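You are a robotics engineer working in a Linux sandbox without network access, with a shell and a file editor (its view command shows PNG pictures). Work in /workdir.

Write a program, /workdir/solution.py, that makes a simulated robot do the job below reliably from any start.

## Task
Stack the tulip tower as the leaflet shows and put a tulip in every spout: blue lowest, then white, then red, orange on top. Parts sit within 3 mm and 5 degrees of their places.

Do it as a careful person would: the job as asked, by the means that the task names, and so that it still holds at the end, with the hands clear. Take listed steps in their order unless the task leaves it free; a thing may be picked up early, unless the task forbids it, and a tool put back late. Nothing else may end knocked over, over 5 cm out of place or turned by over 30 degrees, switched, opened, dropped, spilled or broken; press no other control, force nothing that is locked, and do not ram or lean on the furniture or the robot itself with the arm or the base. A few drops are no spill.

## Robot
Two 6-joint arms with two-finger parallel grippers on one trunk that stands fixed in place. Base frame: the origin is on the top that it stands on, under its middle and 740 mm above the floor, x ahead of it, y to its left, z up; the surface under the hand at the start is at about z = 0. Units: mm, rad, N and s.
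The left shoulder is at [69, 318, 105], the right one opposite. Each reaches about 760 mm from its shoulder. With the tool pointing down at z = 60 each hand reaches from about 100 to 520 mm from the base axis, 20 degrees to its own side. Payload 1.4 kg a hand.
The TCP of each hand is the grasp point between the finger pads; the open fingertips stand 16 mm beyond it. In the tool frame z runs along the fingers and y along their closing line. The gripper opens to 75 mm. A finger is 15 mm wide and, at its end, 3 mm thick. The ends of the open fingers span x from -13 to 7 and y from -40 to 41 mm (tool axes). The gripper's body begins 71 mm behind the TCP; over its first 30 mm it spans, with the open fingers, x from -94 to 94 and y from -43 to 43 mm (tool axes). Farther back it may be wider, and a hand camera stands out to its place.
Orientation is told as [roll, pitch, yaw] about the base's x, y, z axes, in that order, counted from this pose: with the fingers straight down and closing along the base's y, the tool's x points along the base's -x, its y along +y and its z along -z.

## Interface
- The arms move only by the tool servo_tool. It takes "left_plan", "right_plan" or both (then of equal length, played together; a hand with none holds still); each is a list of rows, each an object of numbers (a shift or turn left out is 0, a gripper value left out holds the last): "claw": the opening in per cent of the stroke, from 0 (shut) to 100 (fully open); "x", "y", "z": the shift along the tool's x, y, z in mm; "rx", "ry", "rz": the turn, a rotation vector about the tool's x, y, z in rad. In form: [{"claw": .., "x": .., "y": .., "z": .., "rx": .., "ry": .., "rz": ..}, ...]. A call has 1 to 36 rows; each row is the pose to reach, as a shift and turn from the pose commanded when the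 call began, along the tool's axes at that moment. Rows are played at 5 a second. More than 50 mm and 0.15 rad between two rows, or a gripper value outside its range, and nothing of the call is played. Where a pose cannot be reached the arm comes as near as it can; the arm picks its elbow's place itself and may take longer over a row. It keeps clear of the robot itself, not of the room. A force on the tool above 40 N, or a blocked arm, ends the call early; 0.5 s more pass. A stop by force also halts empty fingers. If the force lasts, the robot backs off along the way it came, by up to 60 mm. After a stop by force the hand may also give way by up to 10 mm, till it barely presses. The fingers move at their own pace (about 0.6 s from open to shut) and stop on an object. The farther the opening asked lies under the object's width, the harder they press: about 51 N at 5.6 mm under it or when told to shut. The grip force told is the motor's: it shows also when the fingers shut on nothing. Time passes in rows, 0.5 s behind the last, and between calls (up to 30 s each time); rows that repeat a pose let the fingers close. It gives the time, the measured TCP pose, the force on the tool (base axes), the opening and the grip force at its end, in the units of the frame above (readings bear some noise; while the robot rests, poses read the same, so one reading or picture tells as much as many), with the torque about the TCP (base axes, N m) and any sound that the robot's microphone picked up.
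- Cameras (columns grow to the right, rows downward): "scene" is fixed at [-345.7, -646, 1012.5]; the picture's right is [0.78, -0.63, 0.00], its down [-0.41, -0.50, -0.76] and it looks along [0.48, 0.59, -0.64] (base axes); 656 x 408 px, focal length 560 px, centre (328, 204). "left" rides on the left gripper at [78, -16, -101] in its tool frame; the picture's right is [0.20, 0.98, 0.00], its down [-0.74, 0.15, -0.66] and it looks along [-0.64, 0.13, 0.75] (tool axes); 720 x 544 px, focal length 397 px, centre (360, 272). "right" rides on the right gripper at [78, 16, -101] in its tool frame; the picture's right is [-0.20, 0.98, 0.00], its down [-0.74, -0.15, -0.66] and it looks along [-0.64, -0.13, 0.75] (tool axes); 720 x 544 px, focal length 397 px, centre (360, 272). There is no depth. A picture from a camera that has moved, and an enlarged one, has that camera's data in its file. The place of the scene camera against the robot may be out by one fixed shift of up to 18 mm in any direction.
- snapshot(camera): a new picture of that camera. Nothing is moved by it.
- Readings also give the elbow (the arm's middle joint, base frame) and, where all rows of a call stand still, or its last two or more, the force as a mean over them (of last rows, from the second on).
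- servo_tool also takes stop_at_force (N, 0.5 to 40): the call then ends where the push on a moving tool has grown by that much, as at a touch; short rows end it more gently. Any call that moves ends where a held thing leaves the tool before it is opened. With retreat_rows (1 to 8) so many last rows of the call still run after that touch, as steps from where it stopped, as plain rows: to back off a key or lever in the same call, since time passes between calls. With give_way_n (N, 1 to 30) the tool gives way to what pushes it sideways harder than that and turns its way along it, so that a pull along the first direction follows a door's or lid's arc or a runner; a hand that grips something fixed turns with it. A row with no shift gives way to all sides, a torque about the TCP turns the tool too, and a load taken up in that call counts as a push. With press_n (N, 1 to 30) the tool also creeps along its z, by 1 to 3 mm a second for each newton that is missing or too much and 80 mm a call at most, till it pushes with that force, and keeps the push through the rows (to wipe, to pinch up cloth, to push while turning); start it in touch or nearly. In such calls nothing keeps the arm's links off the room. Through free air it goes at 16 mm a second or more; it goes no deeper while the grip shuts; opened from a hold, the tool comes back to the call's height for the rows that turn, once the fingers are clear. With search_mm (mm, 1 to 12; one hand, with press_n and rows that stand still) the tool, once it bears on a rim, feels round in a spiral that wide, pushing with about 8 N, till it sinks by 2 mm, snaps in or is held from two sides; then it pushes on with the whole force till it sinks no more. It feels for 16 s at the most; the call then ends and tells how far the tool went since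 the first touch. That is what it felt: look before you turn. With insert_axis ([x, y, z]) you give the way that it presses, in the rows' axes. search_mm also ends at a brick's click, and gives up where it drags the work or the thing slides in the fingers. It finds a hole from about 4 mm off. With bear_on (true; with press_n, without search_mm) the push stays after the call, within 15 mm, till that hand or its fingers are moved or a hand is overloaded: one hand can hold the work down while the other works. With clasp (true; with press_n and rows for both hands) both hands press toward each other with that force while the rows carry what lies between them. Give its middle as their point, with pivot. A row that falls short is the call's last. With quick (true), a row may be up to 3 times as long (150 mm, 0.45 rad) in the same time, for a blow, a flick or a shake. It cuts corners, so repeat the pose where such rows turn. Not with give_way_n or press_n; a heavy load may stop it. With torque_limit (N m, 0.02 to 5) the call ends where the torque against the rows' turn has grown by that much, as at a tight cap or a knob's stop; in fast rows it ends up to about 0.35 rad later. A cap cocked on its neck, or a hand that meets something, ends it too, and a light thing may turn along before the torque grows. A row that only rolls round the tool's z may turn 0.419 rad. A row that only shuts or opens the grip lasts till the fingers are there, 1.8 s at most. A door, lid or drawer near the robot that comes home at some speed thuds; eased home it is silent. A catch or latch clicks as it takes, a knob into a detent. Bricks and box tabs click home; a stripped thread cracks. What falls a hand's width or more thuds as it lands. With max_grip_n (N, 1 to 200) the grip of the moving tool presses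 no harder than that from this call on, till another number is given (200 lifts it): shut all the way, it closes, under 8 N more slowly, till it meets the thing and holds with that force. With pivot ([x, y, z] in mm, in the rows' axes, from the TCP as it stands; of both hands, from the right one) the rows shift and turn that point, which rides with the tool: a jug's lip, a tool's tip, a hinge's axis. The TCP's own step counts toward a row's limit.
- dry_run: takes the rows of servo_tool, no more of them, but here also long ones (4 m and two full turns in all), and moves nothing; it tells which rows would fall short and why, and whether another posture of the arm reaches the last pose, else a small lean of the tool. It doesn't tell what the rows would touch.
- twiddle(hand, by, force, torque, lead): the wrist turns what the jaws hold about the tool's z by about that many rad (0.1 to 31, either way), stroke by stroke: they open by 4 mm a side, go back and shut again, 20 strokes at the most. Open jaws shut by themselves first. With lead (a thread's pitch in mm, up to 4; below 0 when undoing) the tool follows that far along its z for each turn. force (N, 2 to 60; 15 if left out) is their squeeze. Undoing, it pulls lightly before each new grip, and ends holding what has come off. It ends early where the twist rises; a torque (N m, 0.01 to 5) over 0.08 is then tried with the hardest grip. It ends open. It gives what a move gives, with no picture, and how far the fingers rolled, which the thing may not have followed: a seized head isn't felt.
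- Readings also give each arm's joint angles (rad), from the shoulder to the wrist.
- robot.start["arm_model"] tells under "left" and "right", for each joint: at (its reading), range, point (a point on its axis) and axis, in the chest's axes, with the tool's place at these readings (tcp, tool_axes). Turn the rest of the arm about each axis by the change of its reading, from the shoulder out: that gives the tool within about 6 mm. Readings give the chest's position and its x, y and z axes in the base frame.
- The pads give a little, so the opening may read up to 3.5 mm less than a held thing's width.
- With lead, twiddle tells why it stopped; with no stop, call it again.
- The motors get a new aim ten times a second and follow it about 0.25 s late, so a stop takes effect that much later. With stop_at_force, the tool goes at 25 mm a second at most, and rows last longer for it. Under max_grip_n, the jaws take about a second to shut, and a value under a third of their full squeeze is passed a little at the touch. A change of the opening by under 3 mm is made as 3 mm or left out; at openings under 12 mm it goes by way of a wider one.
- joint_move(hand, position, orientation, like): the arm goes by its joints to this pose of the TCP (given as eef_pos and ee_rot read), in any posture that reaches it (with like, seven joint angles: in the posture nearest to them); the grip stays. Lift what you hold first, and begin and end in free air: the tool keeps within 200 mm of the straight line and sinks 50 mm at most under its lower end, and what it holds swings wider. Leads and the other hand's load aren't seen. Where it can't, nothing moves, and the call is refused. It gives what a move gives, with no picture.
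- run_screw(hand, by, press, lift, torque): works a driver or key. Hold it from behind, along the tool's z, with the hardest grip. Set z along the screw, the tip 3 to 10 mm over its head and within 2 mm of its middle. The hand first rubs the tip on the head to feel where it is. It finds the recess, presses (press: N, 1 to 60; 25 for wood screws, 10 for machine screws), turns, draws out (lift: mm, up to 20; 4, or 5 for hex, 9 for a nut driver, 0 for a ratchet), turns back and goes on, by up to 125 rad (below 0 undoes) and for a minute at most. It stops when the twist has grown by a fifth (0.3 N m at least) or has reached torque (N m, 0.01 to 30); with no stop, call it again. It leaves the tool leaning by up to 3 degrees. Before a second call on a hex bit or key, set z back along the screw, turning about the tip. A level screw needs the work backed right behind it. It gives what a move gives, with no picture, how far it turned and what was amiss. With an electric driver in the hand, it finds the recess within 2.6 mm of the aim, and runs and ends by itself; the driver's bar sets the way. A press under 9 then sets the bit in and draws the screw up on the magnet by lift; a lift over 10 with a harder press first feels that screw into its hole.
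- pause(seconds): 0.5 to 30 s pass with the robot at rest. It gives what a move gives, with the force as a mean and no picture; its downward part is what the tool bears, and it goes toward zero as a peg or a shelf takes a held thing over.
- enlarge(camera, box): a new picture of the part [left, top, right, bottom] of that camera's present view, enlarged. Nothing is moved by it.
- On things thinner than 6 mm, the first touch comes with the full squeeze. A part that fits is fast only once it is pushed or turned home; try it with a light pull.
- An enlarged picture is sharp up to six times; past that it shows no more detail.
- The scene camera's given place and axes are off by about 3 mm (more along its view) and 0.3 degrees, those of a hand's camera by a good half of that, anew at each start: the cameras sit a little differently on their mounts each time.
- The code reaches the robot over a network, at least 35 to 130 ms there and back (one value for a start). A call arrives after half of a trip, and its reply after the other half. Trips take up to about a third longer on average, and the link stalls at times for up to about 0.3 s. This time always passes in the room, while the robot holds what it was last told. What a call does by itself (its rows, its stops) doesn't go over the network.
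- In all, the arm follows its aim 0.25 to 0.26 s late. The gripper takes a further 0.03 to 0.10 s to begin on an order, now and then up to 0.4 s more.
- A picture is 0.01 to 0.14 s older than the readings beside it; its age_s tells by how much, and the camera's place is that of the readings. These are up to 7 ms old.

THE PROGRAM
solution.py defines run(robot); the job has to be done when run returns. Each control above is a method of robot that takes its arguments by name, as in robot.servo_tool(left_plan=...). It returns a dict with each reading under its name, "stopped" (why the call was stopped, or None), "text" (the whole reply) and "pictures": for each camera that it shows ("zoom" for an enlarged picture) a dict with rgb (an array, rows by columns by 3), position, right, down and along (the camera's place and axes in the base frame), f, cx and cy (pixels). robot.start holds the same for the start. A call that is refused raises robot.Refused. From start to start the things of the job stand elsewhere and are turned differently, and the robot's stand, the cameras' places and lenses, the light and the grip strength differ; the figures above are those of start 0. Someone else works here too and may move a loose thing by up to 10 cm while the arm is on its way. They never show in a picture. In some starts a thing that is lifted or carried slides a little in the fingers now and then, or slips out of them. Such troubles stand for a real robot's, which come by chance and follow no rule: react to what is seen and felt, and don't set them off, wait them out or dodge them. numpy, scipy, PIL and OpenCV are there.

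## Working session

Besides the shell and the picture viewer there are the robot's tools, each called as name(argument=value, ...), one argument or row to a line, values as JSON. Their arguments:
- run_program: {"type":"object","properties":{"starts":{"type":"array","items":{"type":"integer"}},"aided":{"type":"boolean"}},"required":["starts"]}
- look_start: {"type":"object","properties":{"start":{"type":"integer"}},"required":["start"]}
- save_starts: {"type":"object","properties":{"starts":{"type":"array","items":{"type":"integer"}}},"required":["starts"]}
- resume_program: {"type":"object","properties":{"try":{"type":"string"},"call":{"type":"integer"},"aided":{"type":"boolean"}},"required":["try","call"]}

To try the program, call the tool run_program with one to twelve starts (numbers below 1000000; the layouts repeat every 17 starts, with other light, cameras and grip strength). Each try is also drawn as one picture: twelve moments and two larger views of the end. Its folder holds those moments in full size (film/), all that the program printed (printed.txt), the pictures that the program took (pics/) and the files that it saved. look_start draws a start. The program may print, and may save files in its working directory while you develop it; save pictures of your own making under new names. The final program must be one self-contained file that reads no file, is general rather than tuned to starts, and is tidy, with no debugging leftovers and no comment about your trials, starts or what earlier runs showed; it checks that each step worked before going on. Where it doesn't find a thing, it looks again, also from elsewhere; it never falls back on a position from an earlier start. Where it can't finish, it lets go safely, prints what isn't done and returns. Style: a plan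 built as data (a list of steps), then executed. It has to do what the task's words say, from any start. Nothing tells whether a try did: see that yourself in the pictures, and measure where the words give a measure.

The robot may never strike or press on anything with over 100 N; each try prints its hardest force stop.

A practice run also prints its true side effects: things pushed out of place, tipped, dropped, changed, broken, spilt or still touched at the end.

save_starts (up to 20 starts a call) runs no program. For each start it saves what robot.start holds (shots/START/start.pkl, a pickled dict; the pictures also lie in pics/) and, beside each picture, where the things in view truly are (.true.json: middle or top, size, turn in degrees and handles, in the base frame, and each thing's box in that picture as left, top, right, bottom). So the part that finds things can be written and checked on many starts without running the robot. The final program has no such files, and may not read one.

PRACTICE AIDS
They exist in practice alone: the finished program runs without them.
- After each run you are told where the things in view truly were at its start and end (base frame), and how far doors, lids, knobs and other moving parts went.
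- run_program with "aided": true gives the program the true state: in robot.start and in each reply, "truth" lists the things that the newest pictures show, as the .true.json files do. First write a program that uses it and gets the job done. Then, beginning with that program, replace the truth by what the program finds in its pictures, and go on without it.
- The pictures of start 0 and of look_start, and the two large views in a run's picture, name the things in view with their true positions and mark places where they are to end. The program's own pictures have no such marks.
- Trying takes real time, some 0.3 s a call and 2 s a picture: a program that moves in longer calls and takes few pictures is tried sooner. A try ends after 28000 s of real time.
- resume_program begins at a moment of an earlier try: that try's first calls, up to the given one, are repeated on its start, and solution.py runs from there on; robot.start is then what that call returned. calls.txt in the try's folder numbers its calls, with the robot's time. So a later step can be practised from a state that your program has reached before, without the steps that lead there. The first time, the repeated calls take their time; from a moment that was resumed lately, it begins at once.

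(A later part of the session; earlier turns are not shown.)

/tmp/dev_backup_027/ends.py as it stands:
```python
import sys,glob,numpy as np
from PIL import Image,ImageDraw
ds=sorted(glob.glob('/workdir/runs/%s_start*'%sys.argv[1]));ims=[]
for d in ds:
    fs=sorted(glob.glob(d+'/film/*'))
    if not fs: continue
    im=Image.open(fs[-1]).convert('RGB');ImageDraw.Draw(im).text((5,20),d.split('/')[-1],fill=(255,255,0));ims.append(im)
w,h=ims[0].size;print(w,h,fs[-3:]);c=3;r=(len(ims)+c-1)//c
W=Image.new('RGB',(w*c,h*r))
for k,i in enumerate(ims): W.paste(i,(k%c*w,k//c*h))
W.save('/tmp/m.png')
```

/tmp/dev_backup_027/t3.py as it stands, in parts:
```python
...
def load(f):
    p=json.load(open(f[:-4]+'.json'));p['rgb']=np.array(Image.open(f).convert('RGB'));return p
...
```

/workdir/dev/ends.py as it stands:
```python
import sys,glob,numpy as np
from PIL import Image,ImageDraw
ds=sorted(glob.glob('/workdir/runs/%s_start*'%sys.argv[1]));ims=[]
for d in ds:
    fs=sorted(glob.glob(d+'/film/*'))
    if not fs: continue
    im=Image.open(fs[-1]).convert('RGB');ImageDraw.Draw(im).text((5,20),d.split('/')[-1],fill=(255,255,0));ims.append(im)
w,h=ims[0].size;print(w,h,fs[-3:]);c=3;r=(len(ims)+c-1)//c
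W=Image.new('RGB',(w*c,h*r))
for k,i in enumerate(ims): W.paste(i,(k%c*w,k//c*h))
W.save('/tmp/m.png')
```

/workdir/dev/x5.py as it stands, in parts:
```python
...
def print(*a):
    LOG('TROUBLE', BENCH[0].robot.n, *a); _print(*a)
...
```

run_program(
  starts=[279,280,281,282,283,284,285,286,287,288,289,290],
  aided=false,
)

```text
start 279: the program ran to its end; ended at 1444 s after 753 calls; force stops 0; side effects: none; picture: runs/034_start279/film.png
truly, at the start (base frame, mm): large tower tier middle [193.0, 143.0, 29.0], turned -20.0 degrees; medium tower tier middle [229.0, 457.0, 29.0], turned 39.0 degrees; small tower tier middle [114.0, 457.0, 31.0], turned -137.0 degrees; tower spire middle [122.0, -141.0, 35.0], turned -133.0 degrees; blue wooden tulip middle [129.0, 626.0, 66.0], turned -97.0 degrees; blue wooden tulip middle [306.0, 10.0, 66.0], turned -91.0 degrees; blue wooden tulip middle [214.0, 569.0, 66.0], turned -97.0 degrees; blue wooden tulip middle [259.0, -35.0, 66.0], turned -91.0 degrees; white wooden tulip middle [169.0, 575.0, 66.0], turned -97.0 degrees; white wooden tulip middle [214.0, 12.0, 66.0], turned -91.0 degrees; white wooden tulip middle [266.0, 609.0, 66.0], turned -97.0 degrees; white wooden tulip middle [351.0, -36.0, 66.0], turned -91.0 degrees; red wooden tulip middle [220.0, 615.0, 66.0], turned -97.0 degrees; red wooden tulip middle [208.0, -34.0, 66.0], turned -91.0 degrees; red wooden tulip middle [260.0, 563.0, 66.0], turned -97.0 degrees; red wooden tulip middle [260.0, 11.0, 66.0], turned -91.0 degrees
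truly, at the end (base frame, mm): large tower tier middle [239.0, 300.0, 80.0], turned 0.0 degrees; medium tower tier middle [239.0, 301.0, 130.0], turned 0.0 degrees; small tower tier middle [239.0, 300.0, 180.0], turned 1.0 degrees; tower spire middle [239.0, 300.0, 236.0], turned -89.0 degrees; blue wooden tulip middle [297.0, 357.0, 117.0], turned -96.0 degrees; blue wooden tulip middle [297.0, 244.0, 117.0], turned -140.0 degrees; blue wooden tulip middle [182.0, 357.0, 117.0], turned -88.0 degrees; blue wooden tulip middle [183.0, 243.0, 117.0], turned -91.0 degrees; white wooden tulip middle [292.0, 353.0, 167.0], turned -141.0 degrees; white wooden tulip middle [292.0, 248.0, 167.0], turned -109.0 degrees; white wooden tulip middle [186.0, 354.0, 167.0], turned -7.0 degrees; white wooden tulip middle [186.0, 248.0, 167.0], turned -17.0 degrees; red wooden tulip middle [287.0, 350.0, 217.0], turned 154.0 degrees; red wooden tulip middle [289.0, 252.0, 217.0], turned -82.0 degrees; red wooden tulip middle [190.0, 349.0, 217.0], turned -92.0 degrees; red wooden tulip middle [191.0, 251.0, 217.0], turned -56.0 degrees
The tower is stacked, with a tulip in every spout.

start 280: the program ran to its end; ended at 1433 s after 795 calls; force stops 0; side effects: none; picture: runs/034_start280/film.png
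truly, at the start (base frame, mm): large tower tier middle [414.0, 108.0, 29.0], turned 171.0 degrees; medium tower tier middle [441.0, 420.0, 29.0], turned -82.0 degrees; small tower tier middle [198.0, 298.0, 29.0], turned 164.0 degrees; blue wooden tulip middle [175.0, 540.0, 66.0], turned -109.0 degrees; blue wooden tulip middle [256.0, 45.0, 66.0], turned -79.0 degrees; blue wooden tulip middle [247.0, 467.0, 66.0], turned -109.0 degrees; blue wooden tulip middle [220.0, -9.0, 66.0], turned -79.0 degrees; white wooden tulip middle [203.0, 482.0, 66.0], turned -109.0 degrees; white wooden tulip middle [165.0, 27.0, 66.0], turned -79.0 degrees; white wooden tulip middle [305.0, 496.0, 66.0], turned -109.0 degrees; white wooden tulip middle [310.0, 9.0, 66.0], turned -79.0 degrees; red wooden tulip middle [262.0, 510.0, 66.0], turned -109.0 degrees; red wooden tulip middle [170.0, -19.0, 66.0], turned -79.0 degrees; red wooden tulip middle [291.0, 452.0, 66.0], turned -109.0 degrees; red wooden tulip middle [211.0, 36.0, 66.0], turned -79.0 degrees; orange wooden tulip middle [296.0, 54.0, 66.0], turned -79.0 degrees
truly, at the end (base frame, mm): large tower tier middle [341.0, 251.0, 80.0], turned -180.0 degrees; medium tower tier middle [342.0, 251.0, 130.0], turned -90.0 degrees; small tower tier middle [342.0, 252.0, 180.0], turned 91.0 degrees; tower spire middle [342.0, 253.0, 236.0], turned 1.0 degrees; blue wooden tulip middle [283.0, 307.0, 117.0], turned 141.0 degrees; blue wooden tulip middle [284.0, 193.0, 117.0], turned -129.0 degrees; blue wooden tulip middle [398.0, 308.0, 117.0], turned 178.0 degrees; blue wooden tulip middle [398.0, 194.0, 117.0], turned -158.0 degrees; white wooden tulip middle [394.0, 305.0, 167.0], turned -173.0 degrees; white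 wooden tulip middle [395.0, 199.0, 167.0], turned -117.0 degrees; white wooden tulip middle [289.0, 305.0, 167.0], turned -153.0 degrees; white wooden tulip middle [289.0, 198.0, 167.0], turned -27.0 degrees; red wooden tulip middle [293.0, 300.0, 217.0], turned -100.0 degrees; red wooden tulip middle [392.0, 204.0, 217.0], turned -82.0 degrees; red wooden tulip middle [391.0, 302.0, 217.0], turned -140.0 degrees; red wooden tulip middle [294.0, 202.0, 217.0], turned -69.0 degrees
The tower is stacked, with a tulip in every spout.

start 281: the simulator could not run this start; take another

start 282: the simulator could not run this start; take another

start 283: the program ran to its end; ended at 1272 s after 684 calls; force stops 0; side effects: none; picture: runs/034_start283/film.png
truly, at the start (base frame, mm): large tower tier middle [183.0, -41.0, 29.0], turned -93.0 degrees; medium tower tier middle [339.0, 197.0, 29.0], turned 2.0 degrees; small tower tier middle [163.0, 119.0, 29.0], turned -69.0 degrees; tower spire middle [457.0, -58.0, 35.0], turned 78.0 degrees; blue wooden tulip middle [323.0, 407.0, 66.0], turned -85.0 degrees; blue wooden tulip middle [457.0, -225.0, 66.0], turned -121.0 degrees; blue wooden tulip middle [419.0, 369.0, 66.0], turned -85.0 degrees; blue wooden tulip middle [389.0, -238.0, 65.0], turned -122.0 degrees; white wooden tulip middle [373.0, 365.0, 66.0], turned -85.0 degrees; white wooden tulip middle [378.0, -178.0, 66.0], turned -121.0 degrees; white wooden tulip middle [461.0, 419.0, 66.0], turned -85.0 degrees; white wooden tulip middle [473.0, -288.0, 66.0], turned -121.0 degrees; red wooden tulip middle [415.0, 415.0, 66.0], turned -85.0 degrees; red wooden tulip middle [350.0, -215.0, 66.0], turned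 -121.0 degrees; red wooden tulip middle [465.0, 373.0, 66.0], turned -85.0 degrees; red wooden tulip middle [418.0, -202.0, 66.0], turned -121.0 degrees
truly, at the end (base frame, mm): large tower tier middle [341.0, 51.0, 80.0], turned 0.0 degrees; medium tower tier middle [342.0, 50.0, 130.0], turned 0.0 degrees; small tower tier middle [343.0, 50.0, 180.0], turned -90.0 degrees; tower spire middle [342.0, 49.0, 236.0], turned -180.0 degrees; blue wooden tulip middle [398.0, 107.0, 117.0], turned -97.0 degrees; blue wooden tulip middle [284.0, -6.0, 117.0], turned -35.0 degrees; blue wooden tulip middle [284.0, 108.0, 117.0], turned -125.0 degrees; blue wooden tulip middle [398.0, -6.0, 117.0], turned -83.0 degrees; white wooden tulip middle [288.0, 103.0, 167.0], turned -83.0 degrees; white wooden tulip middle [289.0, -3.0, 167.0], turned -123.0 degrees; white wooden tulip middle [395.0, 103.0, 167.0], turned -63.0 degrees; white wooden tulip middle [395.0, -3.0, 167.0], turned -117.0 degrees; red wooden tulip middle [391.0, 99.0, 217.0], turned -87.0 degrees; red wooden tulip middle [391.0, 1.0, 217.0], turned -98.0 degrees; red wooden tulip middle [294.0, 99.0, 217.0], turned -131.0 degrees; red wooden tulip middle [293.0, 1.0, 217.0], turned -66.0 degrees
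The tower is stacked, with a tulip in every spout.

start 284: the program ran to its end; ended at 1300 s after 689 calls; force stops 0; side effects: none; picture: runs/034_start284/film.png
truly, at the start (base frame, mm): large tower tier middle [191.0, 144.0, 29.0], turned 2.0 degrees; medium tower tier middle [487.0, 447.0, 29.0], turned -9.0 degrees; small tower tier middle [500.0, 298.0, 29.0], turned 61.0 degrees; tower spire middle [265.0, 40.0, 35.0], turned 154.0 degrees; blue wooden tulip middle [167.0, 450.0, 66.0], turned -74.0 degrees; blue wooden tulip middle [308.0, -125.0, 66.0], turned -99.0 degrees; blue wooden tulip middle [268.0, 431.0, 66.0], turned -74.0 degrees; blue wooden tulip middle [255.0, -163.0, 66.0], turned -99.0 degrees; white wooden tulip middle [224.0, 418.0, 66.0], turned -74.0 degrees; white wooden tulip middle [217.0, -110.0, 66.0], turned -99.0 degrees; white wooden tulip middle [299.0, 488.0, 66.0], turned -74.0 degrees; white wooden tulip middle [346.0, -177.0, 66.0], turned -99.0 degrees; red wooden tulip middle [255.0, 475.0, 66.0], turned -74.0 degrees; red wooden tulip middle [205.0, -155.0, 66.0], turned -99.0 degrees; red wooden tulip middle [312.0, 444.0, 66.0], turned -74.0 degrees; red wooden tulip middle [263.0, -117.0, 66.0], turned -99.0 degrees
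truly, at the end (base frame, mm): large tower tier middle [340.0, 200.0, 80.0], turned 91.0 degrees; medium tower tier middle [340.0, 200.0, 130.0], turned 0.0 degrees; small tower tier middle [340.0, 200.0, 180.0], turned 91.0 degrees; tower spire middle [339.0, 201.0, 236.0], turned -179.0 degrees; blue wooden tulip middle [282.0, 257.0, 117.0], turned -91.0 degrees; blue wooden tulip middle [284.0, 142.0, 117.0], turned -26.0 degrees; blue wooden tulip middle [396.0, 259.0, 117.0], turned -86.0 degrees; blue wooden tulip middle [398.0, 145.0, 117.0], turned -82.0 degrees; white wooden tulip middle [286.0, 253.0, 167.0], turned -83.0 degrees; white wooden tulip middle [393.0, 147.0, 167.0], turned -121.0 degrees; white wooden tulip middle [392.0, 254.0, 167.0], turned -87.0 degrees; white wooden tulip middle [287.0, 147.0, 167.0], turned -28.0 degrees; red wooden tulip middle [290.0, 249.0, 217.0], turned -92.0 degrees; red wooden tulip middle [292.0, 151.0, 217.0], turned -64.0 degrees; red wooden tulip middle [388.0, 250.0, 217.0], turned -95.0 degrees; red wooden tulip middle [390.0, 153.0, 217.0], turned -85.0 degrees
The tower is stacked, with a tulip in every spout.

start 285: the simulator could not run this start; take another

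start 286: the simulator could not run this start; take another

start 287: the program ran to its end; ended at 1436 s after 712 calls; force stops 0; side effects: none; picture: runs/034_start287/film.png
truly, at the start (base frame, mm): large tower tier middle [224.0, -104.0, 29.0], turned -26.0 degrees; medium tower tier middle [441.0, 396.0, 29.0], turned -141.0 degrees; small tower tier middle [203.0, 270.0, 29.0], turned 44.0 degrees; tower spire middle [219.0, 70.0, 35.0], turned 165.0 degrees; blue wooden tulip middle [171.0, 538.0, 66.0], turned -127.0 degrees; blue wooden tulip middle [423.0, 78.0, 66.0], turned -58.0 degrees; blue wooden tulip middle [217.0, 446.0, 66.0], turned -127.0 degrees; blue wooden tulip middle [409.0, 15.0, 66.0], turned -58.0 degrees; white wooden tulip middle [180.0, 474.0, 66.0], turned -127.0 degrees; white wooden tulip middle [345.0, 29.0, 66.0], turned -58.0 degrees; white wooden tulip middle [281.0, 455.0, 66.0], turned -127.0 degrees; white wooden tulip middle [486.0, 64.0, 66.0], turned -58.0 degrees; red wooden tulip middle [245.0, 483.0, 66.0], turned -127.0 degrees; red wooden tulip middle [366.0, -13.0, 66.0], turned -58.0 degrees; red wooden tulip middle [254.0, 418.0, 66.0], turned -127.0 degrees; red wooden tulip middle [384.0, 53.0, 66.0], turned -58.0 degrees
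truly, at the end (base frame, mm): large tower tier middle [340.0, 250.0, 80.0], turned 1.0 degrees; medium tower tier middle [340.0, 250.0, 130.0], turned -90.0 degrees; small tower tier middle [341.0, 250.0, 180.0], turned 1.0 degrees; tower spire middle [340.0, 250.0, 236.0], turned -179.0 degrees; blue wooden tulip middle [282.0, 306.0, 118.0], turned 162.0 degrees; blue wooden tulip middle [399.0, 194.0, 117.0], turned -43.0 degrees; blue wooden tulip middle [397.0, 308.0, 117.0], turned 179.0 degrees; blue wooden tulip middle [284.0, 192.0, 117.0], turned -33.0 degrees; white wooden tulip middle [394.0, 303.0, 167.0], turned 178.0 degrees; white wooden tulip middle [393.0, 197.0, 167.0], turned -6.0 degrees; white wooden tulip middle [287.0, 303.0, 167.0], turned -162.0 degrees; white wooden tulip middle [287.0, 197.0, 167.0], turned -10.0 degrees; red wooden tulip middle [291.0, 298.0, 217.0], turned -92.0 degrees; red wooden tulip middle [391.0, 201.0, 217.0], turned -48.0 degrees; red wooden tulip middle [389.0, 299.0, 217.0], turned -139.0 degrees; red wooden tulip middle [293.0, 200.0, 217.0], turned -37.0 degrees
The tower is stacked, with a tulip in every spout.

start 288: the simulator could not run this start; take another

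start 289: the program ran to its end; ended at 1332 s after 673 calls; force stops 0; side effects: none; picture: runs/034_start289/film.png
truly, at the start (base frame, mm): large tower tier middle [140.0, 34.0, 29.0], turned -172.0 degrees; medium tower tier middle [432.0, 218.0, 29.0], turned -9.0 degrees; small tower tier middle [513.0, 347.0, 29.0], turned -11.0 degrees; tower spire middle [331.0, 260.0, 35.0], turned 34.0 degrees; blue wooden tulip middle [198.0, 406.0, 66.0], turned -60.0 degrees; blue wooden tulip middle [273.0, -85.0, 66.0], turned -77.0 degrees; blue wooden tulip middle [301.0, 412.0, 66.0], turned -60.0 degrees; blue wooden tulip middle [238.0, -140.0, 66.0], turned -77.0 degrees; white wooden tulip middle [261.0, 389.0, 66.0], turned -60.0 degrees; white wooden tulip middle [183.0, -105.0, 66.0], turned -77.0 degrees; white wooden tulip middle [318.0, 475.0, 66.0], turned -60.0 degrees; white wooden tulip middle [328.0, -119.0, 66.0], turned -77.0 degrees; red wooden tulip middle [278.0, 452.0, 66.0], turned -60.0 degrees; red wooden tulip middle [189.0, -151.0, 66.0], turned -77.0 degrees; red wooden tulip middle [341.0, 435.0, 66.0], turned -60.0 degrees; red wooden tulip middle [228.0, -95.0, 66.0], turned -77.0 degrees
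truly, at the end (base frame, mm): large tower tier middle [290.0, 150.0, 80.0], turned -90.0 degrees; medium tower tier middle [290.0, 150.0, 130.0], turned 0.0 degrees; small tower tier middle [290.0, 151.0, 180.0], turned 0.0 degrees; tower spire middle [289.0, 151.0, 236.0], turned 0.0 degrees; blue wooden tulip middle [347.0, 207.0, 117.0], turned -130.0 degrees; blue wooden tulip middle [348.0, 93.0, 117.0], turned -84.0 degrees; blue wooden tulip middle [234.0, 207.0, 117.0], turned -93.0 degrees; blue wooden tulip middle [233.0, 93.0, 117.0], turned -63.0 degrees; white wooden tulip middle [237.0, 203.0, 167.0], turned -84.0 degrees; white wooden tulip middle [343.0, 97.0, 167.0], turned -124.0 degrees; white wooden tulip middle [344.0, 203.0, 167.0], turned -69.0 degrees; white wooden tulip middle [237.0, 97.0, 167.0], turned 6.0 degrees; red wooden tulip middle [242.0, 201.0, 217.0], turned -125.0 degrees; red wooden tulip middle [241.0, 103.0, 217.0], turned -39.0 degrees; red wooden tulip middle [340.0, 200.0, 217.0], turned -97.0 degrees; red wooden tulip middle [339.0, 102.0, 217.0], turned -59.0 degrees
The tower is stacked, with a tulip in every spout.

start 290: the program ran to its end; ended at 1311 s after 649 calls; force stops 0; side effects: none; picture: runs/034_start290/film.png
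truly, at the start (base frame, mm): large tower tier middle [121.0, -124.0, 29.0], turned -125.0 degrees; medium tower tier middle [445.0, 128.0, 29.0], turned -6.0 degrees; small tower tier middle [199.0, 64.0, 29.0], turned -160.0 degrees; tower spire middle [474.0, -99.0, 35.0], turned 150.0 degrees; blue wooden tulip middle [325.0, 295.0, 66.0], turned -61.0 degrees; blue wooden tulip middle [264.0, -393.0, 66.0], turned -118.0 degrees; blue wooden tulip middle [428.0, 300.0, 66.0], turned -61.0 degrees; blue wooden tulip middle [202.0, -413.0, 66.0], turned -118.0 degrees; white wooden tulip middle [387.0, 278.0, 66.0], turned -61.0 degrees; white wooden tulip middle [182.0, -351.0, 66.0], turned -118.0 degrees; white wooden tulip middle [445.0, 363.0, 66.0], turned -61.0 degrees; white wooden tulip middle [283.0, -455.0, 66.0], turned -118.0 degrees; red wooden tulip middle [405.0, 340.0, 66.0], turned -61.0 degrees; red wooden tulip middle [157.0, -389.0, 66.0], turned -118.0 degrees; red wooden tulip middle [468.0, 323.0, 66.0], turned -61.0 degrees; red wooden tulip middle [223.0, -372.0, 66.0], turned -118.0 degrees
truly, at the end (base frame, mm): large tower tier middle [341.0, -50.0, 80.0], turned -180.0 degrees; medium tower tier middle [342.0, -50.0, 130.0], turned -90.0 degrees; small tower tier middle [342.0, -50.0, 180.0], turned -179.0 degrees; tower spire middle [341.0, -49.0, 236.0], turned 91.0 degrees; blue wooden tulip middle [398.0, 7.0, 117.0], turned -63.0 degrees; blue wooden tulip middle [398.0, -108.0, 117.0], turned -93.0 degrees; blue wooden tulip middle [283.0, 7.0, 117.0], turned -145.0 degrees; blue wooden tulip middle [284.0, -108.0, 117.0], turned -55.0 degrees; white wooden tulip middle [288.0, 3.0, 167.0], turned -83.0 degrees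; white wooden tulip middle [395.0, -103.0, 167.0], turned -39.0 degrees; white wooden tulip middle [395.0, 3.0, 167.0], turned -141.0 degrees; white wooden tulip middle [288.0, -103.0, 167.0], turned -3.0 degrees; red wooden tulip middle [292.0, -2.0, 217.0], turned -123.0 degrees; red wooden tulip middle [294.0, -100.0, 217.0], turned -26.0 degrees; red wooden tulip middle [390.0, 0.0, 217.0], turned -94.0 degrees; red wooden tulip middle [392.0, -98.0, 217.0], turned -5.0 degrees
Trying again, as the large tier is not where it was.
The tower is stacked, with a tulip in every spout.
```

```bash
cd /workdir; python dev/ends.py 034; ls shots | tr '\n' ' '; ls shots/0 shots/0/pics; python - <<'E'
import json,glob
f=sorted(glob.glob('/workdir/shots/0/**/*scene*.true.json',recursive=True))[0];d=json.load(open(f))
print(type(d), list(d)[:5] if isinstance(d,dict) else len(d))
for t in (d if isinstance(d,list) else d.get('things',[])):
    if 'tulip' not in str(t.get('name',t)).replace('tulip tower',''): print(t)
E
```

```text
640 400 ['/workdir/runs/034_start290/film/09_992s.png', '/workdir/runs/034_start290/film/10_1165s.png', '/workdir/runs/034_start290/film/11_1311s.png']
0 1 12 14 15 17 18 2 22 24 27 28 3 38 41 47 55 6 67 7 8 84 9 shots/0:
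pics
start.pkl

shots/0/pics:
000_left.json
000_left.png
000_left.true.json
000_right.json
000_right.png
000_right.true.json
000_scene.json
000_scene.png
000_scene.true.json
<class 'dict'> ['time_s', 'things']
{'name': 'large tower tier', 'centre': [140.0, 34.0, 29.0], 'size': [104.0, 104.0, 58.0], 'yaw': -172.0, 'tilt': 0, 'foot_top_z': [0.0, 58.0], 'box': [275, 278, 337, 326]}
{'name': 'medium tower tier', 'centre': [432.0, 218.0, 29.0], 'size': [96.0, 96.0, 58.0], 'yaw': -9.0, 'tilt': 0, 'foot_top_z': [0.0, 58.0], 'box': [327, 192, 373, 225]}
{'name': 'small tower tier', 'centre': [513.0, 347.0, 29.0], 'size': [88.0, 88.0, 58.0], 'yaw': -11.0, 'tilt': 0, 'foot_top_z': [0.0, 58.0], 'box': [323, 162, 361, 188]}
{'name': 'tower spire', 'centre': [331.0, 260.0, 35.0], 'size': [33.0, 33.0, 70.0], 'yaw': 34.0, 'tilt': 0, 'foot_top_z': [0.0, 70.0], 'box': [303, 204, 319, 229]}
```

View /tmp/m.png

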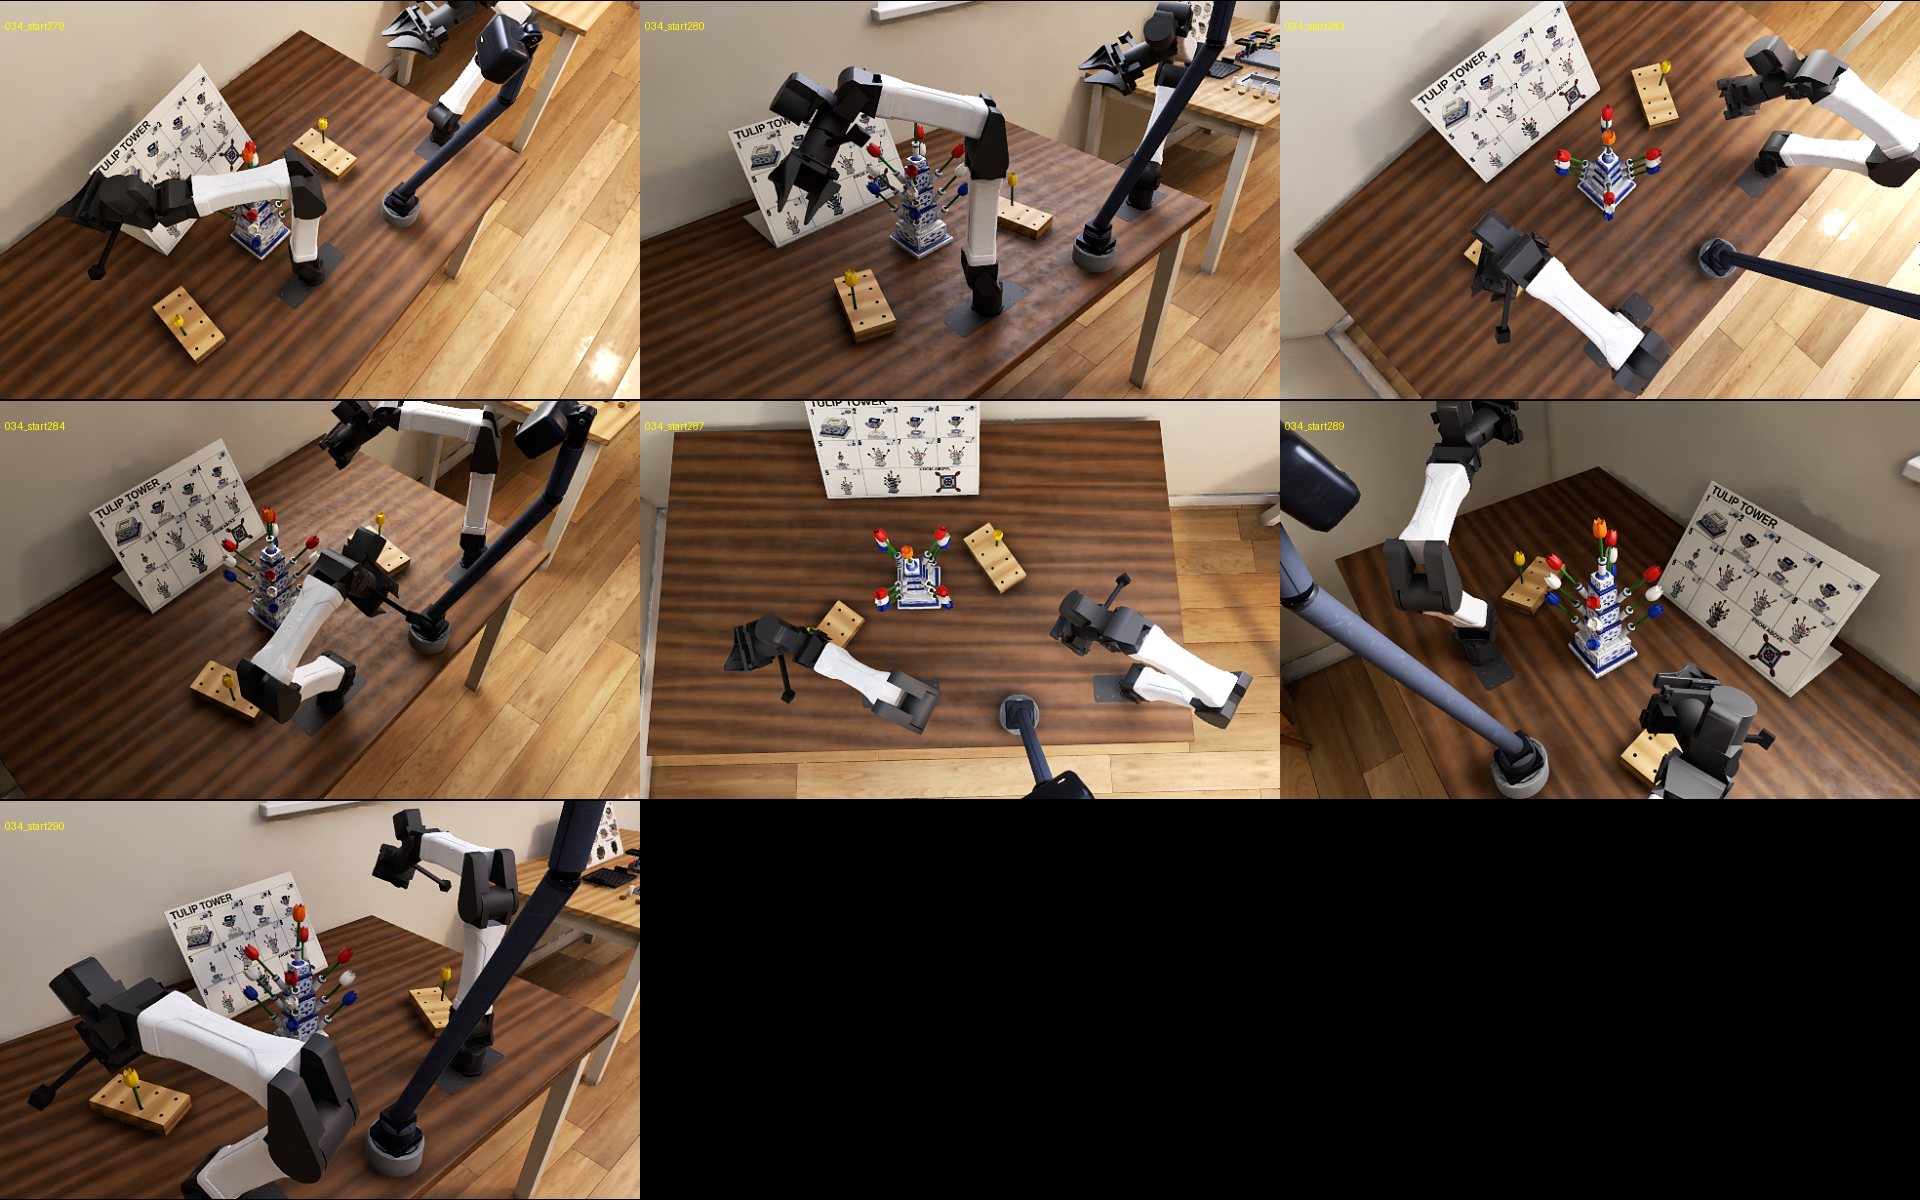

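```bash
cd /workdir; md5sum solution.py; ls runs | tail -15; ls runs/034_start280 runs/034_start280/film; ls runs/034_start280/pics | tail -12; tail -30 runs/034_start280/printed.txt
```

```text
b59349217d6e1beda9ee25752499594a  solution.py
033_start268
033_start271
033_start272
033_start273
033_start274
033_start275
033_start277
033_start278
034_start279
034_start280
034_start283
034_start284
034_start287
034_start289
034_start290
runs/034_start280:
calls.txt
film
film.png
pics
printed.txt
solution.py

runs/034_start280/film:
00_0s.png
01_43s.png
02_84s.png
03_155s.png
04_225s.png
05_348s.png
06_481s.png
07_698s.png
08_819s.png
09_1014s.png
10_1193s.png
11_1433s.png
842_left.json
842_left.png
843_zoom.json
843_zoom.png
844_zoom.json
844_zoom.png
849_left.json
849_left.png
850_zoom.json
850_zoom.png
851_zoom.json
851_zoom.png
The tower is stacked, with a tulip in every spout.
```

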